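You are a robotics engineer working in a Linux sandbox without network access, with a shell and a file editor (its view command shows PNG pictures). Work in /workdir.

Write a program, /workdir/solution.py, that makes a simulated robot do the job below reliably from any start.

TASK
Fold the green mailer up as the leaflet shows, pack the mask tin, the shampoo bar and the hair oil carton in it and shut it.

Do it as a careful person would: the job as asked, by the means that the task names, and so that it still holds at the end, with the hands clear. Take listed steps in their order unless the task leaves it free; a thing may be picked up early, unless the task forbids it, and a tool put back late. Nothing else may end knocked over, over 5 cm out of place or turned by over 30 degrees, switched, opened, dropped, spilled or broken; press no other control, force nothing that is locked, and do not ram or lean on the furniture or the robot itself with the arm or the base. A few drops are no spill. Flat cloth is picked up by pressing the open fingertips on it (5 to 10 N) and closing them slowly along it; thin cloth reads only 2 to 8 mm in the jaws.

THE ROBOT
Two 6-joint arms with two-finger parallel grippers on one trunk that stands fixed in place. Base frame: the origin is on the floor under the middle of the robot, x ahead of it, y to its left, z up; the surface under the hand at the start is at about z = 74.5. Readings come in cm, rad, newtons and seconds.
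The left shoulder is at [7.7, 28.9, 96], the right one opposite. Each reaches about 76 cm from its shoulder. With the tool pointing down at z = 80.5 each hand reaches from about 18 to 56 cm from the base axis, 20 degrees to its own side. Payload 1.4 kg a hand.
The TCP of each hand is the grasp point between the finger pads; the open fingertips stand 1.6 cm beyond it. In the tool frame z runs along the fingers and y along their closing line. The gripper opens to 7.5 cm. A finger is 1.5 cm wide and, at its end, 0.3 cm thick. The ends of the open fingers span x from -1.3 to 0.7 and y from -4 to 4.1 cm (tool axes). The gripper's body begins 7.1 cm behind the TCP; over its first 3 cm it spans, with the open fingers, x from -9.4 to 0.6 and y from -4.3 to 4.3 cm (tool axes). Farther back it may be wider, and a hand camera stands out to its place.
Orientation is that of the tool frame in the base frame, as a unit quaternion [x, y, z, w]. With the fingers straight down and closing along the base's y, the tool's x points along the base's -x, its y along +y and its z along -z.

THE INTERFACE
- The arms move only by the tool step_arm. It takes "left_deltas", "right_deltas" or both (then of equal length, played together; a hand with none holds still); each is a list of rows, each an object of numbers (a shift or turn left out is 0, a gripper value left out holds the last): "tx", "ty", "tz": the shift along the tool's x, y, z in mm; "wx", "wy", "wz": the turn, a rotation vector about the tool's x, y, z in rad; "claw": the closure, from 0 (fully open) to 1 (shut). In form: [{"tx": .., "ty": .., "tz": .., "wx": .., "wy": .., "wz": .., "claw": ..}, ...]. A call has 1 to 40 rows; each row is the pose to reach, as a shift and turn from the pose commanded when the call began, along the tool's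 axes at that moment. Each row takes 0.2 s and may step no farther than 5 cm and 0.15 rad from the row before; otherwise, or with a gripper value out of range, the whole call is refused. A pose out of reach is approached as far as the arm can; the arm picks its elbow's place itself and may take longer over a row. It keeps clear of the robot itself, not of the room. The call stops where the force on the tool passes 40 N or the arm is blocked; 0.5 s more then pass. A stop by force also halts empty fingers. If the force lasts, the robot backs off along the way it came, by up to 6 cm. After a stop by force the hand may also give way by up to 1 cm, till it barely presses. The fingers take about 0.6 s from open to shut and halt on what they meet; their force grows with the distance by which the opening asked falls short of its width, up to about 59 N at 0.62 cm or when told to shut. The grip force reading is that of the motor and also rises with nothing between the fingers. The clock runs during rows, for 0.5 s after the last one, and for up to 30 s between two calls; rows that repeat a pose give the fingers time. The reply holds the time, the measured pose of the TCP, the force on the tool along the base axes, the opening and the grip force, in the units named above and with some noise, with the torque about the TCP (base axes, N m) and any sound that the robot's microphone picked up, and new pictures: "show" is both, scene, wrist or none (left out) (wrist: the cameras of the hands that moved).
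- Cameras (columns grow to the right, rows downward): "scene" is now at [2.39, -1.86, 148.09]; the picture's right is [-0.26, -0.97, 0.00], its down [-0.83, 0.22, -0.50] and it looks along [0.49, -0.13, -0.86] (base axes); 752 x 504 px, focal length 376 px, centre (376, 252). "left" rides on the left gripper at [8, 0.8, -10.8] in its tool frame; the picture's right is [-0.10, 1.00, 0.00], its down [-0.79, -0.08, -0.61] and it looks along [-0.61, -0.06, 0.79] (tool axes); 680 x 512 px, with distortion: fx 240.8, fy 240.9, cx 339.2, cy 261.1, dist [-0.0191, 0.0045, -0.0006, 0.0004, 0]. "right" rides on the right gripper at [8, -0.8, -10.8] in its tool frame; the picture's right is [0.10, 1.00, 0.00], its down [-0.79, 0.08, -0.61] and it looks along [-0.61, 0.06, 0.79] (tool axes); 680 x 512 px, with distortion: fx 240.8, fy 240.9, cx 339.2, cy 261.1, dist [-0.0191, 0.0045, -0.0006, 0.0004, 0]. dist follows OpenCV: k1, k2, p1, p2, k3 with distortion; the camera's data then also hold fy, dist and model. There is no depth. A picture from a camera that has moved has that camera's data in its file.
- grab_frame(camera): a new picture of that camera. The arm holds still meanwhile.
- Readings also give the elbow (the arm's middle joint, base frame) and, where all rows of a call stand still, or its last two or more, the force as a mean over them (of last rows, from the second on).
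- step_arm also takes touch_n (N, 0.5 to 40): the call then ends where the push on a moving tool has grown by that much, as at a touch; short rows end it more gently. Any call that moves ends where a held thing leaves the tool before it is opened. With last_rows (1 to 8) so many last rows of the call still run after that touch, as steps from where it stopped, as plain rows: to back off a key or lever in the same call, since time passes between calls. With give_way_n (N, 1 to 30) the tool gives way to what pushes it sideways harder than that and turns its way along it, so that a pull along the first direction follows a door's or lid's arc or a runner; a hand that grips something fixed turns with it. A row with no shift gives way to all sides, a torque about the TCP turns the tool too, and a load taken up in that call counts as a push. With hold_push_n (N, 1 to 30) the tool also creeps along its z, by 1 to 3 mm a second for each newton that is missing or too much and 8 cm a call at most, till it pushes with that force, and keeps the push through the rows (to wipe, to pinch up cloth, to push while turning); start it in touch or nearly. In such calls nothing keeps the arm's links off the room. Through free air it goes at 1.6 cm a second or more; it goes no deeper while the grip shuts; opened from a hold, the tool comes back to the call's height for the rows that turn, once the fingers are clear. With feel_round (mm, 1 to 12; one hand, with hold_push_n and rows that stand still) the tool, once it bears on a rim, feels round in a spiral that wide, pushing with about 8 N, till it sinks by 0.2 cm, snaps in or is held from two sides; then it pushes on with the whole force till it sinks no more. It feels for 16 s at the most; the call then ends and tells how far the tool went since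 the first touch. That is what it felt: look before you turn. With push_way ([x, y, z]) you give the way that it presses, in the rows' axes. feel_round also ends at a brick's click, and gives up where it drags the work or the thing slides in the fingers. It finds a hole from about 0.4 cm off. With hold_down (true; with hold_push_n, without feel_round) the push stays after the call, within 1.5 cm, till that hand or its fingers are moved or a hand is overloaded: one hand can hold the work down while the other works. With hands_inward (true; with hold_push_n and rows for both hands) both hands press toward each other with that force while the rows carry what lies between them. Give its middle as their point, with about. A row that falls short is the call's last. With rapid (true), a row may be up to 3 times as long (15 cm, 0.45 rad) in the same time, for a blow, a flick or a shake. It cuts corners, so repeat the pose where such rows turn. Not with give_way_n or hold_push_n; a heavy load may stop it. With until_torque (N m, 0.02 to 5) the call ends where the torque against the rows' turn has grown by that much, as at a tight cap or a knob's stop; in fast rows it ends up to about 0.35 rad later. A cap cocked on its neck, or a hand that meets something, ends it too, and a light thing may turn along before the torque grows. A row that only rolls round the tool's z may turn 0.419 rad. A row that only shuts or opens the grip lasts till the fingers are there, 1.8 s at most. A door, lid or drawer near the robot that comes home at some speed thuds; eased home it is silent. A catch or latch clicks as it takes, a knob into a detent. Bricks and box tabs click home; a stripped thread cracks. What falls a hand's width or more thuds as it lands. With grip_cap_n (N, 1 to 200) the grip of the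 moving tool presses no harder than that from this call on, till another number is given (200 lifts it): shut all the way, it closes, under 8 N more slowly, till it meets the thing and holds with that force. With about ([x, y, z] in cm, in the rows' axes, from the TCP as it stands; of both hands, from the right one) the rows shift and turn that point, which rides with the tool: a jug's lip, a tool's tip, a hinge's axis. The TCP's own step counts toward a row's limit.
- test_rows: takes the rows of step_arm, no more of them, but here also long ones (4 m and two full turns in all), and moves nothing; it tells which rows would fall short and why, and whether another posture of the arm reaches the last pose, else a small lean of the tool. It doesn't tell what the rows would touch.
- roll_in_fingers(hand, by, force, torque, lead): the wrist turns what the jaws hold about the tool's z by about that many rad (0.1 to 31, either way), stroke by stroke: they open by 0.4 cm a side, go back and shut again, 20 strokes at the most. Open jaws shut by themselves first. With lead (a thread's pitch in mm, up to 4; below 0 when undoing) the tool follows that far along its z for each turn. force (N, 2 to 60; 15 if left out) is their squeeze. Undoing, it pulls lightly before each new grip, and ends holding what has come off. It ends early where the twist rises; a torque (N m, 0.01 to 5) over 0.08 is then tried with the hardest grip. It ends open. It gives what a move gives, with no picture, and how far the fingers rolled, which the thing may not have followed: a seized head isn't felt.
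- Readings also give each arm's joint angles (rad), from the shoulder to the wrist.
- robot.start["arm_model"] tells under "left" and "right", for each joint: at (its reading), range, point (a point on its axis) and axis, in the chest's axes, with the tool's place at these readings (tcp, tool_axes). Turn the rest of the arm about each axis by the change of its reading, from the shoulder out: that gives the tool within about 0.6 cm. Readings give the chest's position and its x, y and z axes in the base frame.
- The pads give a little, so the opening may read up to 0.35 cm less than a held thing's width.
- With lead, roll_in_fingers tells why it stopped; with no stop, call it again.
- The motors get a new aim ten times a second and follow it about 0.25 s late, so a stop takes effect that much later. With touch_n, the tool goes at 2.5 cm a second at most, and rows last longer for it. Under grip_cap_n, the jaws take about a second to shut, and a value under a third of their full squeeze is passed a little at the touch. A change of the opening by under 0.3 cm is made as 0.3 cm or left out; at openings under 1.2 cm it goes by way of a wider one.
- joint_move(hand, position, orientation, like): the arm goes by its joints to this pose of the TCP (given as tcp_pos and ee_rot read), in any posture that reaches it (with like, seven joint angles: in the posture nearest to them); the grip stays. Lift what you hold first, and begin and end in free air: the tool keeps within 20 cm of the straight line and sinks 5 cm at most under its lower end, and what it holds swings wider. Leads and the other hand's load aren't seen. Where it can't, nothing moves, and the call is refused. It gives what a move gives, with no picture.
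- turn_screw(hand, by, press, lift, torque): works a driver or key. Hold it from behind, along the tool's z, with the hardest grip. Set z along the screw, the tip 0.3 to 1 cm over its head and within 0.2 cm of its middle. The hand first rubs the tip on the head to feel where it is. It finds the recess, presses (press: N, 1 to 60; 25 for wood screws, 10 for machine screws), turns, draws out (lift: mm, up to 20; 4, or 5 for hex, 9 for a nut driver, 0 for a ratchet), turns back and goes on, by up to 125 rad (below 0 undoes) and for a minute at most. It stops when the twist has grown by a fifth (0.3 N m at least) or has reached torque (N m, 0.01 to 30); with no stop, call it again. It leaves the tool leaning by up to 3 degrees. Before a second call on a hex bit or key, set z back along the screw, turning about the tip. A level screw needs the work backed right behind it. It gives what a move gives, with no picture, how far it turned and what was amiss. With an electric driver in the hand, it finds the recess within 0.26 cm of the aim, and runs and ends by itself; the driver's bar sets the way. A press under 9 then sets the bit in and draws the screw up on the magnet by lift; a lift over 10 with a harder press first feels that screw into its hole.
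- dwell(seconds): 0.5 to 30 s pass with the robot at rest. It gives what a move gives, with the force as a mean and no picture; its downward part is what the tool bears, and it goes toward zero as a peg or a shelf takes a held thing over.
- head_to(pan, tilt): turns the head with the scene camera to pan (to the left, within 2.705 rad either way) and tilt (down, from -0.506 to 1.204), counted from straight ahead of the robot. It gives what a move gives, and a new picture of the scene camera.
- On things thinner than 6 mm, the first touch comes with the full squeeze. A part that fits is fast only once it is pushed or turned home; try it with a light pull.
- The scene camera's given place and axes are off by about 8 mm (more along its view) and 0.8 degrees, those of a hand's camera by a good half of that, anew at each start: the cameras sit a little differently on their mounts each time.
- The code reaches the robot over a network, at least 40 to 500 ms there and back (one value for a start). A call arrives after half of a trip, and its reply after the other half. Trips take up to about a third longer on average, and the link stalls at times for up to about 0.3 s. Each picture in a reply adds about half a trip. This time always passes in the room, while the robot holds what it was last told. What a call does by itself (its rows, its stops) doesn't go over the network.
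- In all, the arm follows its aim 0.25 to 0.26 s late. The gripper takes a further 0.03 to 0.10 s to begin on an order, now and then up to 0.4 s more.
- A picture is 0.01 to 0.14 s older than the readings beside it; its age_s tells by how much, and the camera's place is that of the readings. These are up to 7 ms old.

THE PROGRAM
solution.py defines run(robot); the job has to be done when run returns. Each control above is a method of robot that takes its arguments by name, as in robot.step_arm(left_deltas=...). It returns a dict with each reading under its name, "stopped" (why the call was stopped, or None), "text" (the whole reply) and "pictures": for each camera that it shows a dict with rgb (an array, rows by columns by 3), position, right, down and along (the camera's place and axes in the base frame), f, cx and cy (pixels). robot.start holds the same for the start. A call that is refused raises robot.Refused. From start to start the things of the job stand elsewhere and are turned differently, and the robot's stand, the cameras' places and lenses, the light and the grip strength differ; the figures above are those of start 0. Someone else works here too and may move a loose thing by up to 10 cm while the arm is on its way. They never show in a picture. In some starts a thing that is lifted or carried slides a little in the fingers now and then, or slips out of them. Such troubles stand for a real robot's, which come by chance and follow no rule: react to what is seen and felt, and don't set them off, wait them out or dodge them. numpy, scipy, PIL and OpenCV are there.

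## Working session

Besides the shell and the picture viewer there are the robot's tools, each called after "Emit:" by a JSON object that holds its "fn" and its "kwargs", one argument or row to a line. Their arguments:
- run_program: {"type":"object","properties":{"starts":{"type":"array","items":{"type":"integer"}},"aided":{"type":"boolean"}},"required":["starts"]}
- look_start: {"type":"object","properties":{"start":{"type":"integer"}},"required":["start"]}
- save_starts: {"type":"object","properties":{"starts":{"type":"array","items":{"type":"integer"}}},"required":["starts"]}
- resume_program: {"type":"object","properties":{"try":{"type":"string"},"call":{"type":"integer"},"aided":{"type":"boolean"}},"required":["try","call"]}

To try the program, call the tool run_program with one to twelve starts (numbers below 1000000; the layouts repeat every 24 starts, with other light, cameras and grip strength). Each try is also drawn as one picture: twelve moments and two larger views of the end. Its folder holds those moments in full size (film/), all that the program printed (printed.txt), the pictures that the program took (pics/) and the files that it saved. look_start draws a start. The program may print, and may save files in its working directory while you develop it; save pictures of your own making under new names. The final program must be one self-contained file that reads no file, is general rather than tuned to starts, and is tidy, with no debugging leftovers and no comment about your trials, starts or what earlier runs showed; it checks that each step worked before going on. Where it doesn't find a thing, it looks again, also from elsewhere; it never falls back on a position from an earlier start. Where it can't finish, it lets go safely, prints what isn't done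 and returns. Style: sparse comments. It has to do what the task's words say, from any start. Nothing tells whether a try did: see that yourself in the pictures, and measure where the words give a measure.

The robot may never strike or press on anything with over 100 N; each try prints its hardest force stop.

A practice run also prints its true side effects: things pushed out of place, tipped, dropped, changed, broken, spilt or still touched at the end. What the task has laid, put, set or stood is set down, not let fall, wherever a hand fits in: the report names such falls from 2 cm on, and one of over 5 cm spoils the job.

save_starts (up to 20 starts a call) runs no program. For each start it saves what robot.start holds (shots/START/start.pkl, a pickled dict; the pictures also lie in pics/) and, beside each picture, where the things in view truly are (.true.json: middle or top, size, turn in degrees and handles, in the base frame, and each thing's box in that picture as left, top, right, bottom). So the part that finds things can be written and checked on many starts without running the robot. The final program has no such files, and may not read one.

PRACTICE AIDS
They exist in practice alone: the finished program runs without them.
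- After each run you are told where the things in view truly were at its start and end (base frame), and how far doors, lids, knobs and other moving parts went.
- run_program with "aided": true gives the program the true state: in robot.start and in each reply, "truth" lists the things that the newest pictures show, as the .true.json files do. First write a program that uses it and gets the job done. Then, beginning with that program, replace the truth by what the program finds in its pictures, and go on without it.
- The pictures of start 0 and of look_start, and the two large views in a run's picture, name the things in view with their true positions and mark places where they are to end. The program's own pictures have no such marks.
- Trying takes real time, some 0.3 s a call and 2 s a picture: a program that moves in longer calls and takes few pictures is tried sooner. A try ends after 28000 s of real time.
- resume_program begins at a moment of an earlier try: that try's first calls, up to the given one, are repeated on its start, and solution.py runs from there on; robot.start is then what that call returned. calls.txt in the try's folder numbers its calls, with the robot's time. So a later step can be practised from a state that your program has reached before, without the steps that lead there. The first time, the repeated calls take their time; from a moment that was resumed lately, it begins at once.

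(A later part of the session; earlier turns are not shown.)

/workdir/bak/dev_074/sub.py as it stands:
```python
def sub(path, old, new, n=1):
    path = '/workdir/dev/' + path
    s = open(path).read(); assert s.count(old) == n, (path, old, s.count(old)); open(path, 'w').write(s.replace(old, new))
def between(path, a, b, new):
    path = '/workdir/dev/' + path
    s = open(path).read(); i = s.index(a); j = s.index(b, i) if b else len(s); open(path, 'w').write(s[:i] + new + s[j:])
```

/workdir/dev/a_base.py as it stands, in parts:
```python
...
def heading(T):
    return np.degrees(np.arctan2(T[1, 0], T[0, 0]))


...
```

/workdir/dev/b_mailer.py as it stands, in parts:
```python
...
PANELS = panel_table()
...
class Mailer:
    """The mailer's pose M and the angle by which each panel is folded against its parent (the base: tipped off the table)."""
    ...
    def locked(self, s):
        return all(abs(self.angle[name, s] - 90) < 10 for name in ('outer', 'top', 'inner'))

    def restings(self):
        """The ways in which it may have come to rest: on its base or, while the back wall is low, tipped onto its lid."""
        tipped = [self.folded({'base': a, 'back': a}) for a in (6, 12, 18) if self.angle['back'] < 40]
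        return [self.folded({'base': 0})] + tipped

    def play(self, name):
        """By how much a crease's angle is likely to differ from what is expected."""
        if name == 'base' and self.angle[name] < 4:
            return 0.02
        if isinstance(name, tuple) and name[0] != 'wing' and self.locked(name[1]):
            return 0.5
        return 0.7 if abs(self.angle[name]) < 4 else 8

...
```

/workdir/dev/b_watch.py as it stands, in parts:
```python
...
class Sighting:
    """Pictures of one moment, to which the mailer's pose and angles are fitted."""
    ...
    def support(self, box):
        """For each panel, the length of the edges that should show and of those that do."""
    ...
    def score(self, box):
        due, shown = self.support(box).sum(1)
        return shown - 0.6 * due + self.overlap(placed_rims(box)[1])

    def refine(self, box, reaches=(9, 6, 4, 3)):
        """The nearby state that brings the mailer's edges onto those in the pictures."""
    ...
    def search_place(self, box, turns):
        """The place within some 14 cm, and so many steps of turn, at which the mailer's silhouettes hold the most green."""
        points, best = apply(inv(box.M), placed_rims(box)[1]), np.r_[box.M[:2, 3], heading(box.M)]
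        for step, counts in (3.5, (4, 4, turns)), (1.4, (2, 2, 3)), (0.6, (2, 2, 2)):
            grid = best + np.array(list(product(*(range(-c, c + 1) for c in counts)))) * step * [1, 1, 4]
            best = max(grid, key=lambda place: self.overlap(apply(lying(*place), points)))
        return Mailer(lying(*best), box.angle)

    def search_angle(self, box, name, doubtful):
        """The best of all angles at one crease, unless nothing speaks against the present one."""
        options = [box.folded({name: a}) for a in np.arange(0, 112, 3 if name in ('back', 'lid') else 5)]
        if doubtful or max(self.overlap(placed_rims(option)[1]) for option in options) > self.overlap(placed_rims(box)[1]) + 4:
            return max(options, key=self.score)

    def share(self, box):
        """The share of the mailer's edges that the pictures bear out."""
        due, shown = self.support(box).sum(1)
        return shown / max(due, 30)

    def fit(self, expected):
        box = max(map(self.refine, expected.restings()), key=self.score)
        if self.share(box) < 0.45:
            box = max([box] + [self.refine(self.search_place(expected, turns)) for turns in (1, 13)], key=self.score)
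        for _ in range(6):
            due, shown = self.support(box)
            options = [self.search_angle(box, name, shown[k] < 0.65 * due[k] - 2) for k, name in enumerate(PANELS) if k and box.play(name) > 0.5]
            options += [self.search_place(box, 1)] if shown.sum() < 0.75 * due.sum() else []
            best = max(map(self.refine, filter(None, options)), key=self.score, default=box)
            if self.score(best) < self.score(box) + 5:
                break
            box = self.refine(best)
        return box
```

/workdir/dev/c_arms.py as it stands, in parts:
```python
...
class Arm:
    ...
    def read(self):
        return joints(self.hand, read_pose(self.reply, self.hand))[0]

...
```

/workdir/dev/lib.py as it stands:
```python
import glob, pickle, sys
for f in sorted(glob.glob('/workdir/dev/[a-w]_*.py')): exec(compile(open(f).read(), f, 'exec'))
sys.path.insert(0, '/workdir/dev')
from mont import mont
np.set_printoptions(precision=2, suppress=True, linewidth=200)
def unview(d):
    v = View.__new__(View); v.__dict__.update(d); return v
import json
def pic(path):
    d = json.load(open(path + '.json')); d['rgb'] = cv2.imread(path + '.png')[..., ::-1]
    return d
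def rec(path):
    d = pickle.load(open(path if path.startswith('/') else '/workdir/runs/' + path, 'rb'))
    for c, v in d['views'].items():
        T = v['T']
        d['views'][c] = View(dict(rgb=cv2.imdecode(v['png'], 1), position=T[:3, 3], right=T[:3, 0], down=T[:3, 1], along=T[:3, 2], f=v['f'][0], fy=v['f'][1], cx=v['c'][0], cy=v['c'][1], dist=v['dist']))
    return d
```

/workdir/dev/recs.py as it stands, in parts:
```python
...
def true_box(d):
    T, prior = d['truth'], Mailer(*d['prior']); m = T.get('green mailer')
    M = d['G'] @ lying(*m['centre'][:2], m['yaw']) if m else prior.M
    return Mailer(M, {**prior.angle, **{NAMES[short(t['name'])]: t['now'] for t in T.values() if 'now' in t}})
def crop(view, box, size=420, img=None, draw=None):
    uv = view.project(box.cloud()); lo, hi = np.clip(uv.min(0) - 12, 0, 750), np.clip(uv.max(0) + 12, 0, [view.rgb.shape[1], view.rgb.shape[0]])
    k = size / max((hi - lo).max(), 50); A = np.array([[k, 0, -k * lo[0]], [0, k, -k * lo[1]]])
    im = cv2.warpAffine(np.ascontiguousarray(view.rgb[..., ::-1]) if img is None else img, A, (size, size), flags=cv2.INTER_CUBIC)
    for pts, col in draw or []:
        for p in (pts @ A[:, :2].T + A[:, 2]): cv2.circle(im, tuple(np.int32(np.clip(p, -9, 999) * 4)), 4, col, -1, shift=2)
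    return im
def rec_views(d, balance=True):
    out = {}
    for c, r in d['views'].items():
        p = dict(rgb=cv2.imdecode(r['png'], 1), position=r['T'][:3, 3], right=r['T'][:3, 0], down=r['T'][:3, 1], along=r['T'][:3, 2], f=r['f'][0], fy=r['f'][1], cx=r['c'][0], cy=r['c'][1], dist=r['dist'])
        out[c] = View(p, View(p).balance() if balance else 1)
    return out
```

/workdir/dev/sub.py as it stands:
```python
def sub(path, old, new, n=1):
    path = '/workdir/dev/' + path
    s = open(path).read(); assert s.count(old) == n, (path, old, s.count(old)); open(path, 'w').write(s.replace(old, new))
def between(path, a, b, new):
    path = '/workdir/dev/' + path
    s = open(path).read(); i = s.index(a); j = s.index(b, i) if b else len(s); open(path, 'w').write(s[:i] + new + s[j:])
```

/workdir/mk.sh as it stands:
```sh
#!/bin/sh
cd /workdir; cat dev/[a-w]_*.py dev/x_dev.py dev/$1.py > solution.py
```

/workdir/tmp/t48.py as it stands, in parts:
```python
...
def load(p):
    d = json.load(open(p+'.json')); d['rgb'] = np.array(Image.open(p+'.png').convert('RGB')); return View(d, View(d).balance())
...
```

```bash
cd /workdir && cat dev/x_dev.py dev/e1.py; cat tmp/reg.py
```

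```text
import pickle, time, os, sys, traceback
np.set_printoptions(precision=2, suppress=True, linewidth=200)
LOG, MOVES = open('log.txt', 'w'), open('moves.txt', 'w')
def log(*a):
    print(*a, file=LOG, flush=True)
    print(*a, file=MOVES, flush=True)

DEV = dict(G=np.eye(4), n=0, calls=0, rec=True, seen=None)
JOB = []

def wrapped(owner, name):
    def deco(f):
        old = owner[name] if isinstance(owner, dict) else getattr(owner, name)
        new = lambda *a, **k: f(old, *a, **k)
        owner.__setitem__(name, new) if isinstance(owner, dict) else setattr(owner, name, new)
    return deco

@wrapped(Rig, 'note')
def _(old, self, reply):
    old(self, reply)
    for k, v in reply.items():
        if not re.match(r'(left|right)_|(left|right) joints|chest|head pan|t$|text|stopped|pictures|truth|arm_model|taken|stops so far', k): log('EXTRA', reply['t'], k, v)

def caller():
    names = [f'{f.name}:{f.lineno}' for f in traceback.extract_stack() if f.name not in ('<lambda>', '_', 'caller', 'move', 'go', 'send')]
    return '>'.join(names[-2:])

@wrapped(Rig, 'send')
def _(old, self, ways, grip):
    old(self, ways, grip)
    r = self.reply
    for h in ways:
        arm = self.arm[h]
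        err = apply(arm.at(), arm.aim.point) - apply(arm.aim.T, arm.aim.point)
        print(' ', DEV['calls'], r['t'], caller(), h[0], len(ways[h]), apply(arm.aim.T, arm.aim.point).round(1), 'err', err.round(1), 'F', arm.exerts().round(0), 'read', np.round(r[h + '_wrist_force']), 'w', arm.width(), file=MOVES, flush=True)
    if r['stopped'] or 'out of reach' in r['text']: log('STOP', r['t'], 'call', DEV['calls'], caller(), (r['stopped'] or 'out of reach')[:90])

class Spy:
    def __init__(self, robot):
        self.robot, self.start, self.truth, self.Refused = robot, robot.start, {}, getattr(robot, 'Refused', KeyError)
    def __getattr__(self, name):
        def call(**k):
            r = getattr(self.robot, name)(**k)
            DEV['calls'] += 1
            if name == 'grab_frame': self.truth.update({t['name']: t for t in r.get('truth') or []})
            return r
        return call

def short(n):
    return ''.join(w[0] for w in n.split()[2:]).upper() if n != 'green mailer lid' else 'lid'

NAMES = dict(FW='front', BW='back', lid='lid', TF='tuck')
for c, s in (('L', -1), ('R', 1)):
    NAMES.update({c + 'OW': ('outer', s), c + 'WT': ('top', s), c + 'IW': ('inner', s), c + 'FE': ('front ear', s), c + 'BE': ('back ear', s), c + 'LW': ('wing', s)})
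SHORT = {'base': 'tip', **{v: k for k, v in NAMES.items()}}

def truth_box(T, box):
    m = T.get('green mailer')
    M = DEV['G'] @ lying(*m['centre'][:2], m['yaw']) if m else box.M
    return Mailer(M, {**box.angle, **{NAMES[short(t['name'])]: t['now'] for t in T.values() if 'now' in t}})

def record(A, tag, box, views, **more):
    DEV['n'] += 1
    if DEV['rec']:
        pickle.dump(dict(views={c: dict(T=v.T, f=v.f, c=v.c, dist=v.dist, png=cv2.imencode('.png', np.uint8(v.rgb.round().clip(0, 255)))[1]) for c, v in views.items()}, truth=A.robot.truth, G=DEV['G'],
                     arms={h: (a.at(), a.width()) for h, a in A.arm.items()}, tag=tag, prior=(box.M, box.angle), things=[t.T for t in A.things], **more), open(f"rec_{DEV['n']:03d}.pkl", 'wb'))
    return A.robot.truth

@wrapped(globals(), 'sighting')
def _(old, A, cameras=('scene',) + HANDS):
    A.robot.truth = {}
    seen = old(A, cameras)
    fit = seen.fit
    def fitting(prior):
        box = fit(prior)
        T = record(A, 'observe', prior, dict(zip(cameras, seen.views)))
        true, old = truth_box(T, box), DEV['seen'] or {}
        news = {n: a for n, a in box.angle.items() if abs(a - old.get(n, 0)) > 2.5 or abs(a - true.angle[n]) > 4}
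        DEV['seen'] = {**old, **news}
        log(f"      obs{DEV['n']} q{seen.share(box):.2f}", box.M[:2, 3].round(1), round(heading(box.M)), *[f'POSE ERR {gap(true.M, box.M)[0]:.1f}'] * (not near(true.M, box.M, 0.4, 1.5)),
            *[f"{SHORT[n]}={a:.0f}" + f"/{true.angle[n]:.0f}" * int(abs(a - true.angle[n]) > 2.5) for n, a in news.items()])
        return box
    seen.fit = fitting
    return seen

@wrapped(globals(), 'locate')
def _(old, thing, views, centre, reach, z=TABLE):
    T, A = old(thing, views, centre, reach, z), JOB[0].rig
    if len(views) == 1 or thing is A.things[0] or T is None:
        record(A, 'thing', JOB[0].box, dict(enumerate(views)), name=thing.name, centre=centre, reach=reach, z=z)
    t = A.robot.truth.get(thing.name)
    if len(views) == 1 or T is None: log('   seen', thing.name, 'rec', DEV['n'], len(views), T if T is None or thing.T is None else (T - thing.T)[:2, 3].round(1))
    if t:
        c = apply(DEV['G'], t['centre'])
        if (T is None and len(views) == 1) or (T is not None and np.linalg.norm(T[:2, 3] - c[:2]) > 1.5):
            log('VISION FAIL', thing.name, 'rec', DEV['n'], len(views), None if T is None else T[:2, 3], c, 'tilt', t.get('tilt'))
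    return T

@wrapped(globals(), 'seen_inside')
def _(old, thing, view):
    ok = old(thing, view)
    if not ok:
        record(JOB[0].rig, 'inside', JOB[0].box, dict(scene=view), name=thing.name); log('   NOT INSIDE', thing.name, 'rec', DEV['n'])
    return ok

@wrapped(globals(), 'carry')
def _(old, rig, box, thing, way, goal, rise):
    log('   carry', thing.name, way[1], way[2], goal[:2, 3].round(1))
    return old(rig, box, thing, way, goal, rise)

def checkpoint(job):
    A = job.rig
    state = dict(arms={h: dict(x=a.cal.x, frame=a.cal.frame, sent=a.sent, slack=a.slack, trim=a.trim, aim=vars(a.aim)) for h, a in A.arm.items()}, seat=A.scene_seat, gains=A.gains,
                 table=vars(A.table), things=[t.T for t in job.things], box=(job.box.M, job.box.angle), dev=DEV)
    pickle.dump(state, open(f"cp_{DEV['calls']}.pkl", 'wb'))

def restore(job, path):
    d, A = pickle.load(open('/workdir/runs/' + path + '.pkl', 'rb')), job.rig
    for h, a in A.arm.items():
        s = d['arms'][h]
        a.cal.x, a.cal.frame, a.sent, a.slack, a.trim, a.aim = s['x'], s['frame'], s['sent'], s['slack'], s['trim'], Aim(**s['aim'])
    A.scene_seat, A.table, job.box = d['seat'], Table.__new__(Table), Mailer(*d['box'])
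    vars(A.table).update(d['table'])
    A.gains = d.get('gains', dict(scene=1, left=1, right=1))
    for th, T in zip(job.things, d['things']): th.T = T
    DEV.update(d['dev']); DEV['seen'] = None

@wrapped(Job, 'attempt')
def _(old, job, what, step, args, check):
    checkpoint(job)
    log('==', what, job.rig.reply['t'], 'cp', DEV['calls'])
    def logged(*a):
        try: return step(*a)
        except Trouble as trouble:
            log('TROUBLE', str(trouble)[:100], [f'{f.name}:{f.lineno}' for f in traceback.extract_tb(trouble.__traceback__) if f.name not in ('<lambda>', '_', 'logged')][:3]); raise
    old(job, what, logged, args, check)
    T = job.rig.robot.truth
    if what.startswith(('set', 'pack')):
        log('      things', *[f"{th.name.split()[-1]} {th.T[:2, 3].round(1)}" + (f" e{(th.T[:2, 3] - apply(DEV['G'], T[th.name]['centre'])[:2]).round(1)}" if th.name in T else '') for th in job.things])

@wrapped(Job, 'get_ready')
def _(old, job):
    old(job)
    t = job.rig.table
    log('table', t.front, t.back, t.right, t.left, job.box.M[:2, 3], round(heading(job.box.M)), 't', job.rig.reply['t'], 'cp', DEV['calls'])
    m = job.rig.robot.truth.get('green mailer')
    if m: DEV['G'] = job.box.M @ inv(lying(*m['centre'][:2], m['yaw']))
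    checkpoint(job)

def gaps(A, hand, aim, box, skip=()):
    w = aim.width if aim.width is not None else A.arm[hand].aim.width
    parts = capsules(hand, aim.T, w)
    g = {n: point_gaps(aim.T, w, parts, box.cloud([n])).min() for n in PANELS if n not in skip}
    o = A.arm[OTHER[hand]]
    near = ' '.join(f"{n if isinstance(n, str) else n[0] + '+-'[n[1] < 0]}={v:.1f}" for n, v in sorted(g.items(), key=lambda e: e[1])[:3])
    return f'room {A.arm[hand].room(aim):.2f} slab {slab_gap(parts):.1f} low {lowest(parts) - TABLE:.1f} arm {arm_gap(parts, capsules(o.hand, o.aim.T, o.aim.width)):.1f} | {near}'

def guarded(robot, *steps):
    job = Job(Spy(robot)); JOB.append(job)
    try:
        for step in steps: step(job)
        log('FINISHED', job.rig.reply['t'], DEV['calls'])
    except Exception:
        log('FAILED', job.rig.reply['t'], [f'{f.name}:{f.lineno}' for f in traceback.extract_tb(sys.exc_info()[2]) if f.name not in ('<lambda>', '_')], repr(sys.exc_info()[1]))

def peeking(*names):
    @wrapped(Rig, 'send')
    def _(old, self, ways, grip):
        old(self, ways, grip)
        if DEV.get('peek') and 'travel' not in caller():
            self.robot.truth = {}
            self.look('scene')
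            log('      peek', {short(n): t['now'] for n, t in self.robot.truth.items() if 'now' in t and short(n) in names})
    DEV['peek'] = True


def run(robot):
    guarded(robot, Job.get_ready, Job.clear_table, Job.fold_tray, Job.pack, Job.shut)
import sys
exec(open('/workdir/dev/recs.py').read())
import pickle, glob, re
from multiprocessing import Pool
def one(f):
    d = pickle.load(open(f, 'rb')); out = []
    for bal in (False, True):
        vs = rec_views(d, bal)
        if d['tag'] == 'observe':
            seen = Sighting(list(vs.values()), d['arms']); box = seen.fit(Mailer(*d['prior'])); true = true_box(d)
            out.append([0, seen.share(box), gap(box.M, true.M)[0], max(abs(box.angle[n] - true.angle[n]) for n in CREASES)])
        elif d['tag'] == 'thing':
            ths = [th for th in new_things() if len(vs) > 1 or th.name == d['name']]
            out.append([1, sum(locate(th, list(vs.values()), d['centre'], d['reach'], d['z']) is None for th in ths), 0, 0])
    return out
fs = sorted(glob.glob('/workdir/runs/074_start*/rec_*.pkl'))
res = Pool(2).map(one, fs); fs = [f for f, r in zip(fs, res) if r]; r = np.array([x for x in res if x])
o = r[r[:, 0, 0] == 0]; print('obs', len(o)); np.set_printoptions(precision=2, suppress=True)
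for k in (0, 1): print(np.percentile(o[:, k, 1:], [1, 10, 50, 90, 99], axis=0).T)
print('things missed', r[r[:, 0, 0] == 1][:, :, 1].sum(0))
for f, x in zip(fs, r):
    if x[0, 0] == 0 and abs(x[0, 3] - x[1, 3]) > 6: print(f[14:], x[:, 1:].ravel())
```

```bash
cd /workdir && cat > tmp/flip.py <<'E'
exec(open('/workdir/dev/recs.py').read())
import pickle, time
ims=[]
for n in (47,48):
    d = pickle.load(open(f'/workdir/runs/083_start54/rec_{n:03d}.pkl','rb'))
    vs = rec_views(d); seen = Sighting(list(vs.values()), d['arms'])
    prior, true = Mailer(*d['prior']), true_box(d)
    def show(tag, b): print(n, tag, b.M[:2,3].round(1), round(heading(b.M)), 'lid %.0f tuck %.0f'%(b.angle['lid'], b.angle['tuck']), 'share %.2f score %.0f'%(seen.share(b), seen.score(b)))
    show('prior', prior); show('refined', seen.refine(prior)); show('true', true); show('true ref', seen.refine(true))
    t=time.time(); show('fit', seen.fit(prior)); print(time.time()-t)
    if n==47:
        for k in (1,13): show('place%d'%k, seen.refine(seen.search_place(prior,k)))
    ims.append(np.hstack([crop(v, true, 420) for v in vs.values()]))
cv2.imwrite('/workdir/tmp/flip.png', np.vstack(ims))
E
python3 tmp/flip.py
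```

```text
47 prior [41.4  0.6] -88 lid 1 tuck 58 share 0.34 score -203
47 refined [41.1  0.1] -88 lid 1 tuck 58 share 0.41 score -110
47 true [40.9  0. ] -88 lid 37 tuck 76 share 0.84 score 365
47 true ref [41.1 -0. ] -88 lid 37 tuck 77 share 0.86 score 386
47 fit [41.1 -0. ] 92 lid 89 tuck 58 share 0.78 score 258
12.733654737472534
47 place1 [40.9  0.3] -85 lid 1 tuck 58 share 0.34 score -140
47 place13 [41.1  0. ] 92 lid 1 tuck 58 share 0.50 score 92
48 prior [41.1 -0. ] 92 lid 89 tuck 58 share 0.85 score 199
48 refined [41.1 -0. ] 92 lid 87 tuck 58 share 0.84 score 200
48 true [40.9  0. ] -88 lid 37 tuck 76 share 0.87 score 253
48 true ref [41.1 -0. ] -88 lid 37 tuck 78 share 0.88 score 258
48 fit [41.1 -0. ] 92 lid 87 tuck 58 share 0.84 score 200
0.6167011260986328[ WARN:0@21.397] global loadsave.cpp:1063 imwrite_ Unsupported depth image for selected encoder is fallbacked to CV_8U.
```

View /workdir/tmp/flip.png

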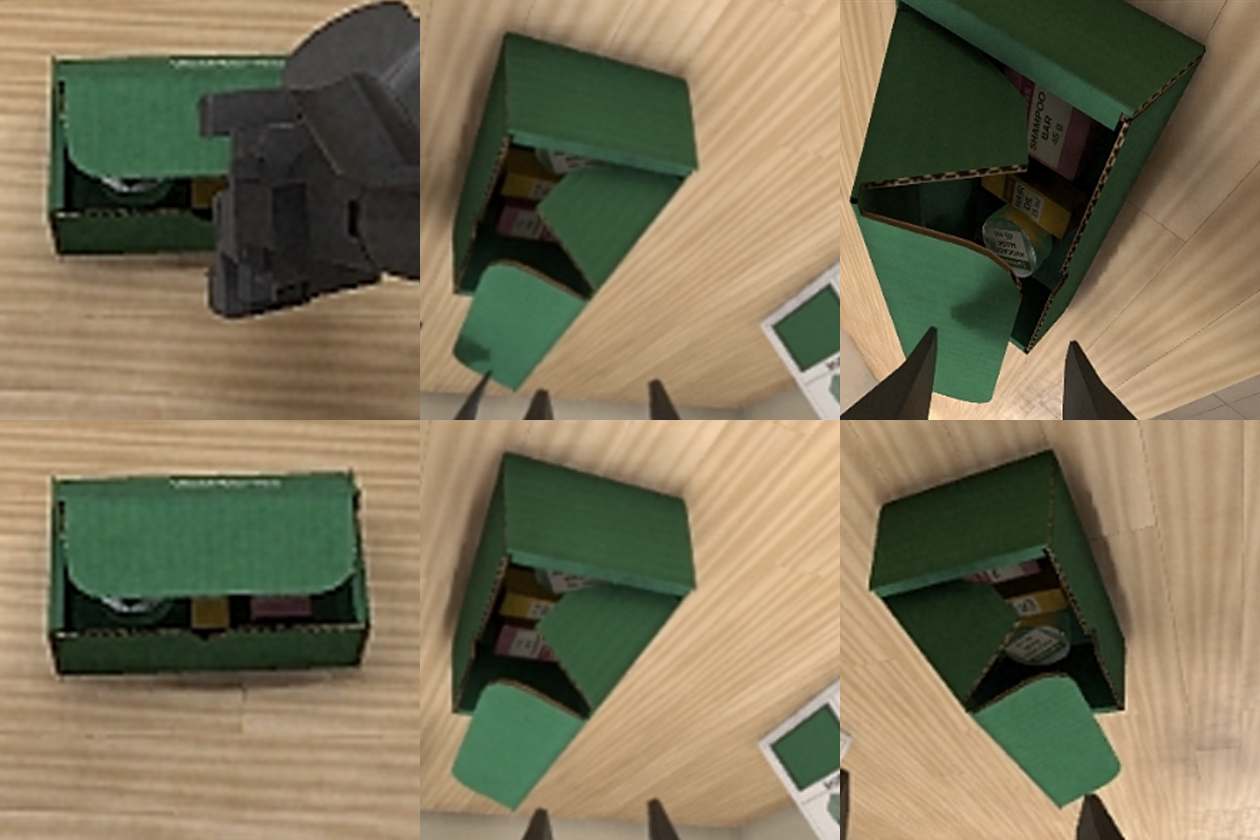

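```bash
cd /workdir && python3 - <<'E'
exec(open('dev/sub.py').read())
s=open('dev/b_watch.py').read()
i=s.index("    def fit(self, expected):")
s=s[:i]+'''    def improve(self, box):
        """Searches one crease after another for as long as that explains the pictures better."""
        for _ in range(6):
            due, shown = self.support(box)
            options = [self.search_angle(box, name, shown[k] < 0.65 * due[k] - 2) for k, name in enumerate(PANELS) if k and box.play(name) > 0.5]
            options += [self.search_place(box, 1)] if shown.sum() < 0.75 * due.sum() else []
            best = max(map(self.refine, filter(None, options)), key=self.score, default=box)
            if self.score(best) < self.score(box) + 5:
                break
            box = self.refine(best)
        return box

    def fit(self, expected):
        guesses = [max(map(self.refine, expected.restings()), key=self.score)]
        if self.share(guesses[0]) < 0.45:
            alike_both_ways = expected.locked(1) and expected.locked(-1)
            guesses += [self.refine(self.search_place(expected, turns)) for turns in (1, 4 if alike_both_ways else 13)]
        return max(map(self.improve, guesses), key=self.score)
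'''
open('dev/b_watch.py','w').write(s)
E
python3 tmp/flip.py 2>&1 | grep -v WARN; ./mk.sh e2
```

```text
47 prior [41.4  0.6] -88 lid 1 tuck 58 share 0.34 score -203
47 refined [41.1  0.1] -88 lid 1 tuck 58 share 0.41 score -110
47 true [40.9  0. ] -88 lid 37 tuck 76 share 0.84 score 365
47 true ref [41.1 -0. ] -88 lid 37 tuck 77 share 0.86 score 386
47 fit [41.1 -0. ] -88 lid 37 tuck 76 share 0.85 score 380
23.31812310218811
47 place1 [40.9  0.3] -85 lid 1 tuck 58 share 0.34 score -140
47 place13 [41.1  0. ] 92 lid 1 tuck 58 share 0.50 score 92
48 prior [41.1 -0. ] 92 lid 89 tuck 58 share 0.85 score 199
48 refined [41.1 -0. ] 92 lid 87 tuck 58 share 0.84 score 200
48 true [40.9  0. ] -88 lid 37 tuck 76 share 0.87 score 253
48 true ref [41.1 -0. ] -88 lid 37 tuck 78 share 0.88 score 258
48 fit [41.1 -0. ] 92 lid 87 tuck 58 share 0.84 score 200
0.622894287109375
```

Emit:
{"fn": "resume_program", "kwargs": {
  "try": "074_start54",
  "call": 536,
  "aided": true
}}

```text
start 54: the program ran to its end; ended at 1532 s after 144 calls; force stops 0; side effects: none; picture: runs/084_start54/film.png
truly, at the start (base frame, cm): green mailer middle [44.0, -8.5, 74.6], turned -1.0 degrees; mask tin middle [52.8, -29.9, 75.7], turned -41.0 degrees; green mailer inside top [44.0, -8.1, 74.8], turned -1.0 degrees; shampoo bar middle [34.7, 27.6, 75.5], turned -108.0 degrees; hair oil carton middle [59.1, 24.8, 75.6], turned -105.0 degrees; green mailer left outer wall middle [31.0, -8.4, 74.6], turned to -0.0 degrees (shut 90.0, open 0.0); green mailer left wall top middle [27.5, -8.3, 74.6], turned to 0.0 degrees (shut 90.0, open 0.0); green mailer left front ear middle [31.9, -17.0, 74.6], turned to -0.0 degrees (shut 90.0, open 0.0); green mailer left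 inner wall middle [24.0, -8.3, 74.6], turned to 0.0 degrees (shut 90.0, open 0.0); green mailer left back ear middle [32.0, 0.3, 74.6], turned to 0.0 degrees (shut 90.0, open 0.0); green mailer front wall middle [43.9, -17.3, 74.6], turned to 0.0 degrees (shut 90.0, open 0.0); green mailer left lid wing middle [33.1, 9.1, 74.6], turned to 0.0 degrees (shut 90.0, open 0.0); green mailer back wall middle [44.0, 0.3, 74.6], turned to -0.0 degrees (shut 90.0, open 0.0); green mailer lid middle [44.1, 9.0, 74.6], turned to -0.0 degrees (shut 90.0, open 0.0); green mailer tuck flap middle [44.2, 17.2, 74.6], turned to -0.0 degrees (shut 90.0, open 0.0); green mailer right front ear middle [55.9, -17.3, 74.6], turned to -0.0 degrees (shut 90.0, open 0.0)
truly, at the end (base frame, cm): green mailer middle [45.1, 0.0, 74.6], turned -86.0 degrees; mask tin middle [44.7, 4.9, 76.0], turned 34.0 degrees; green mailer inside top [45.5, 0.0, 74.8], turned -86.0 degrees; shampoo bar middle [45.1, -5.0, 75.8], turned -85.0 degrees; hair oil carton middle [44.8, -0.1, 75.9], turned -86.0 degrees; green mailer left lid wing middle [44.1, 8.5, 82.2], turned to 95.1 degrees (shut 90.0, open 0.0); green mailer left wall top middle [44.4, 9.5, 81.0], turned to 90.1 degrees (shut 90.0, open 0.0); green mailer tuck flap middle [39.1, -0.4, 85.9], turned to 61.1 degrees (shut 90.0, open 0.0); green mailer right lid wing middle [45.3, -8.6, 82.2], turned to 91.9 degrees (shut 90.0, open 0.0); green mailer left outer wall middle [44.4, 9.8, 77.8], turned to 89.6 degrees (shut 90.0, open 0.0); green mailer right wall top middle [45.7, -9.5, 81.0], turned to 89.9 degrees (shut 90.0, open 0.0); green mailer right outer wall middle [45.8, -9.8, 77.8], turned to 89.6 degrees (shut 90.0, open 0.0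); green mailer right inner wall middle [45.7, -9.1, 77.9], turned to 89.4 degrees (shut 90.0, open 0.0); green mailer lid middle [46.1, 0.1, 84.1], turned to 54.1 degrees (shut 90.0, open 0.0); green mailer front wall middle [39.5, -0.4, 77.8], turned to 90.9 degrees (shut 90.0, open 0.0); green mailer back wall middle [50.6, 0.4, 77.8], turned to 91.2 degrees (shut 90.0, open 0.0)
truly, parts that move: green mailer left outer wall turns from 90 (shut) to 0 (open) degrees: -0 at the start, -0 to 89.6 on the way, 89.6 at the end; green mailer left wall top turns from 90 (shut) to 0 (open) degrees: 0 at the start, 0 to 90.3 on the way, 90.1 at the end; green mailer left front ear turns from 90 (shut) to 0 (open) degrees: -0 at the start, -0 to -0 on the way, -0 at the end; green mailer left inner wall turns from 90 (shut) to 0 (open) degrees: 0 at the start, 0 to 89.2 on the way, 89.2 at the end; green mailer left back ear turns from 90 (shut) to 0 (open) degrees: 0 at the start, 0 to 0 on the way, 0 at the end; green mailer front wall turns from 90 (shut) to 0 (open) degrees: 0 at the start, 0 to 91.2 on the way, 90.9 at the end; green mailer left lid wing turns from 90 (shut) to 0 (open) degrees: 0 at the start, 0 to 95.3 on the way, 95.1 at the end; green mailer back wall turns from 90 (shut) to 0 (open) degrees: -0 at the start, -0 to 91.2 on the way, 91.2 at the end
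Trying to shut the lid: test.
Trying to bring the mailer to its place: no hand can move the mailer.
Trying to bring the mailer to its place: no hand can move the mailer.
Trying to bring the mailer to its place: no hand can move the mailer.
Trying to bring the mailer to its place: no hand can move the mailer.
Trying to bring the mailer to its place: no hand can move the mailer.
Trying to bring the mailer to its place: no hand can move the mailer.
Trying to bring the mailer to its place: no hand can move the mailer.
Trying to bring the mailer to its place: no hand can move the mailer.
Trying to bring the mailer to its place: no hand can move the mailer.
```

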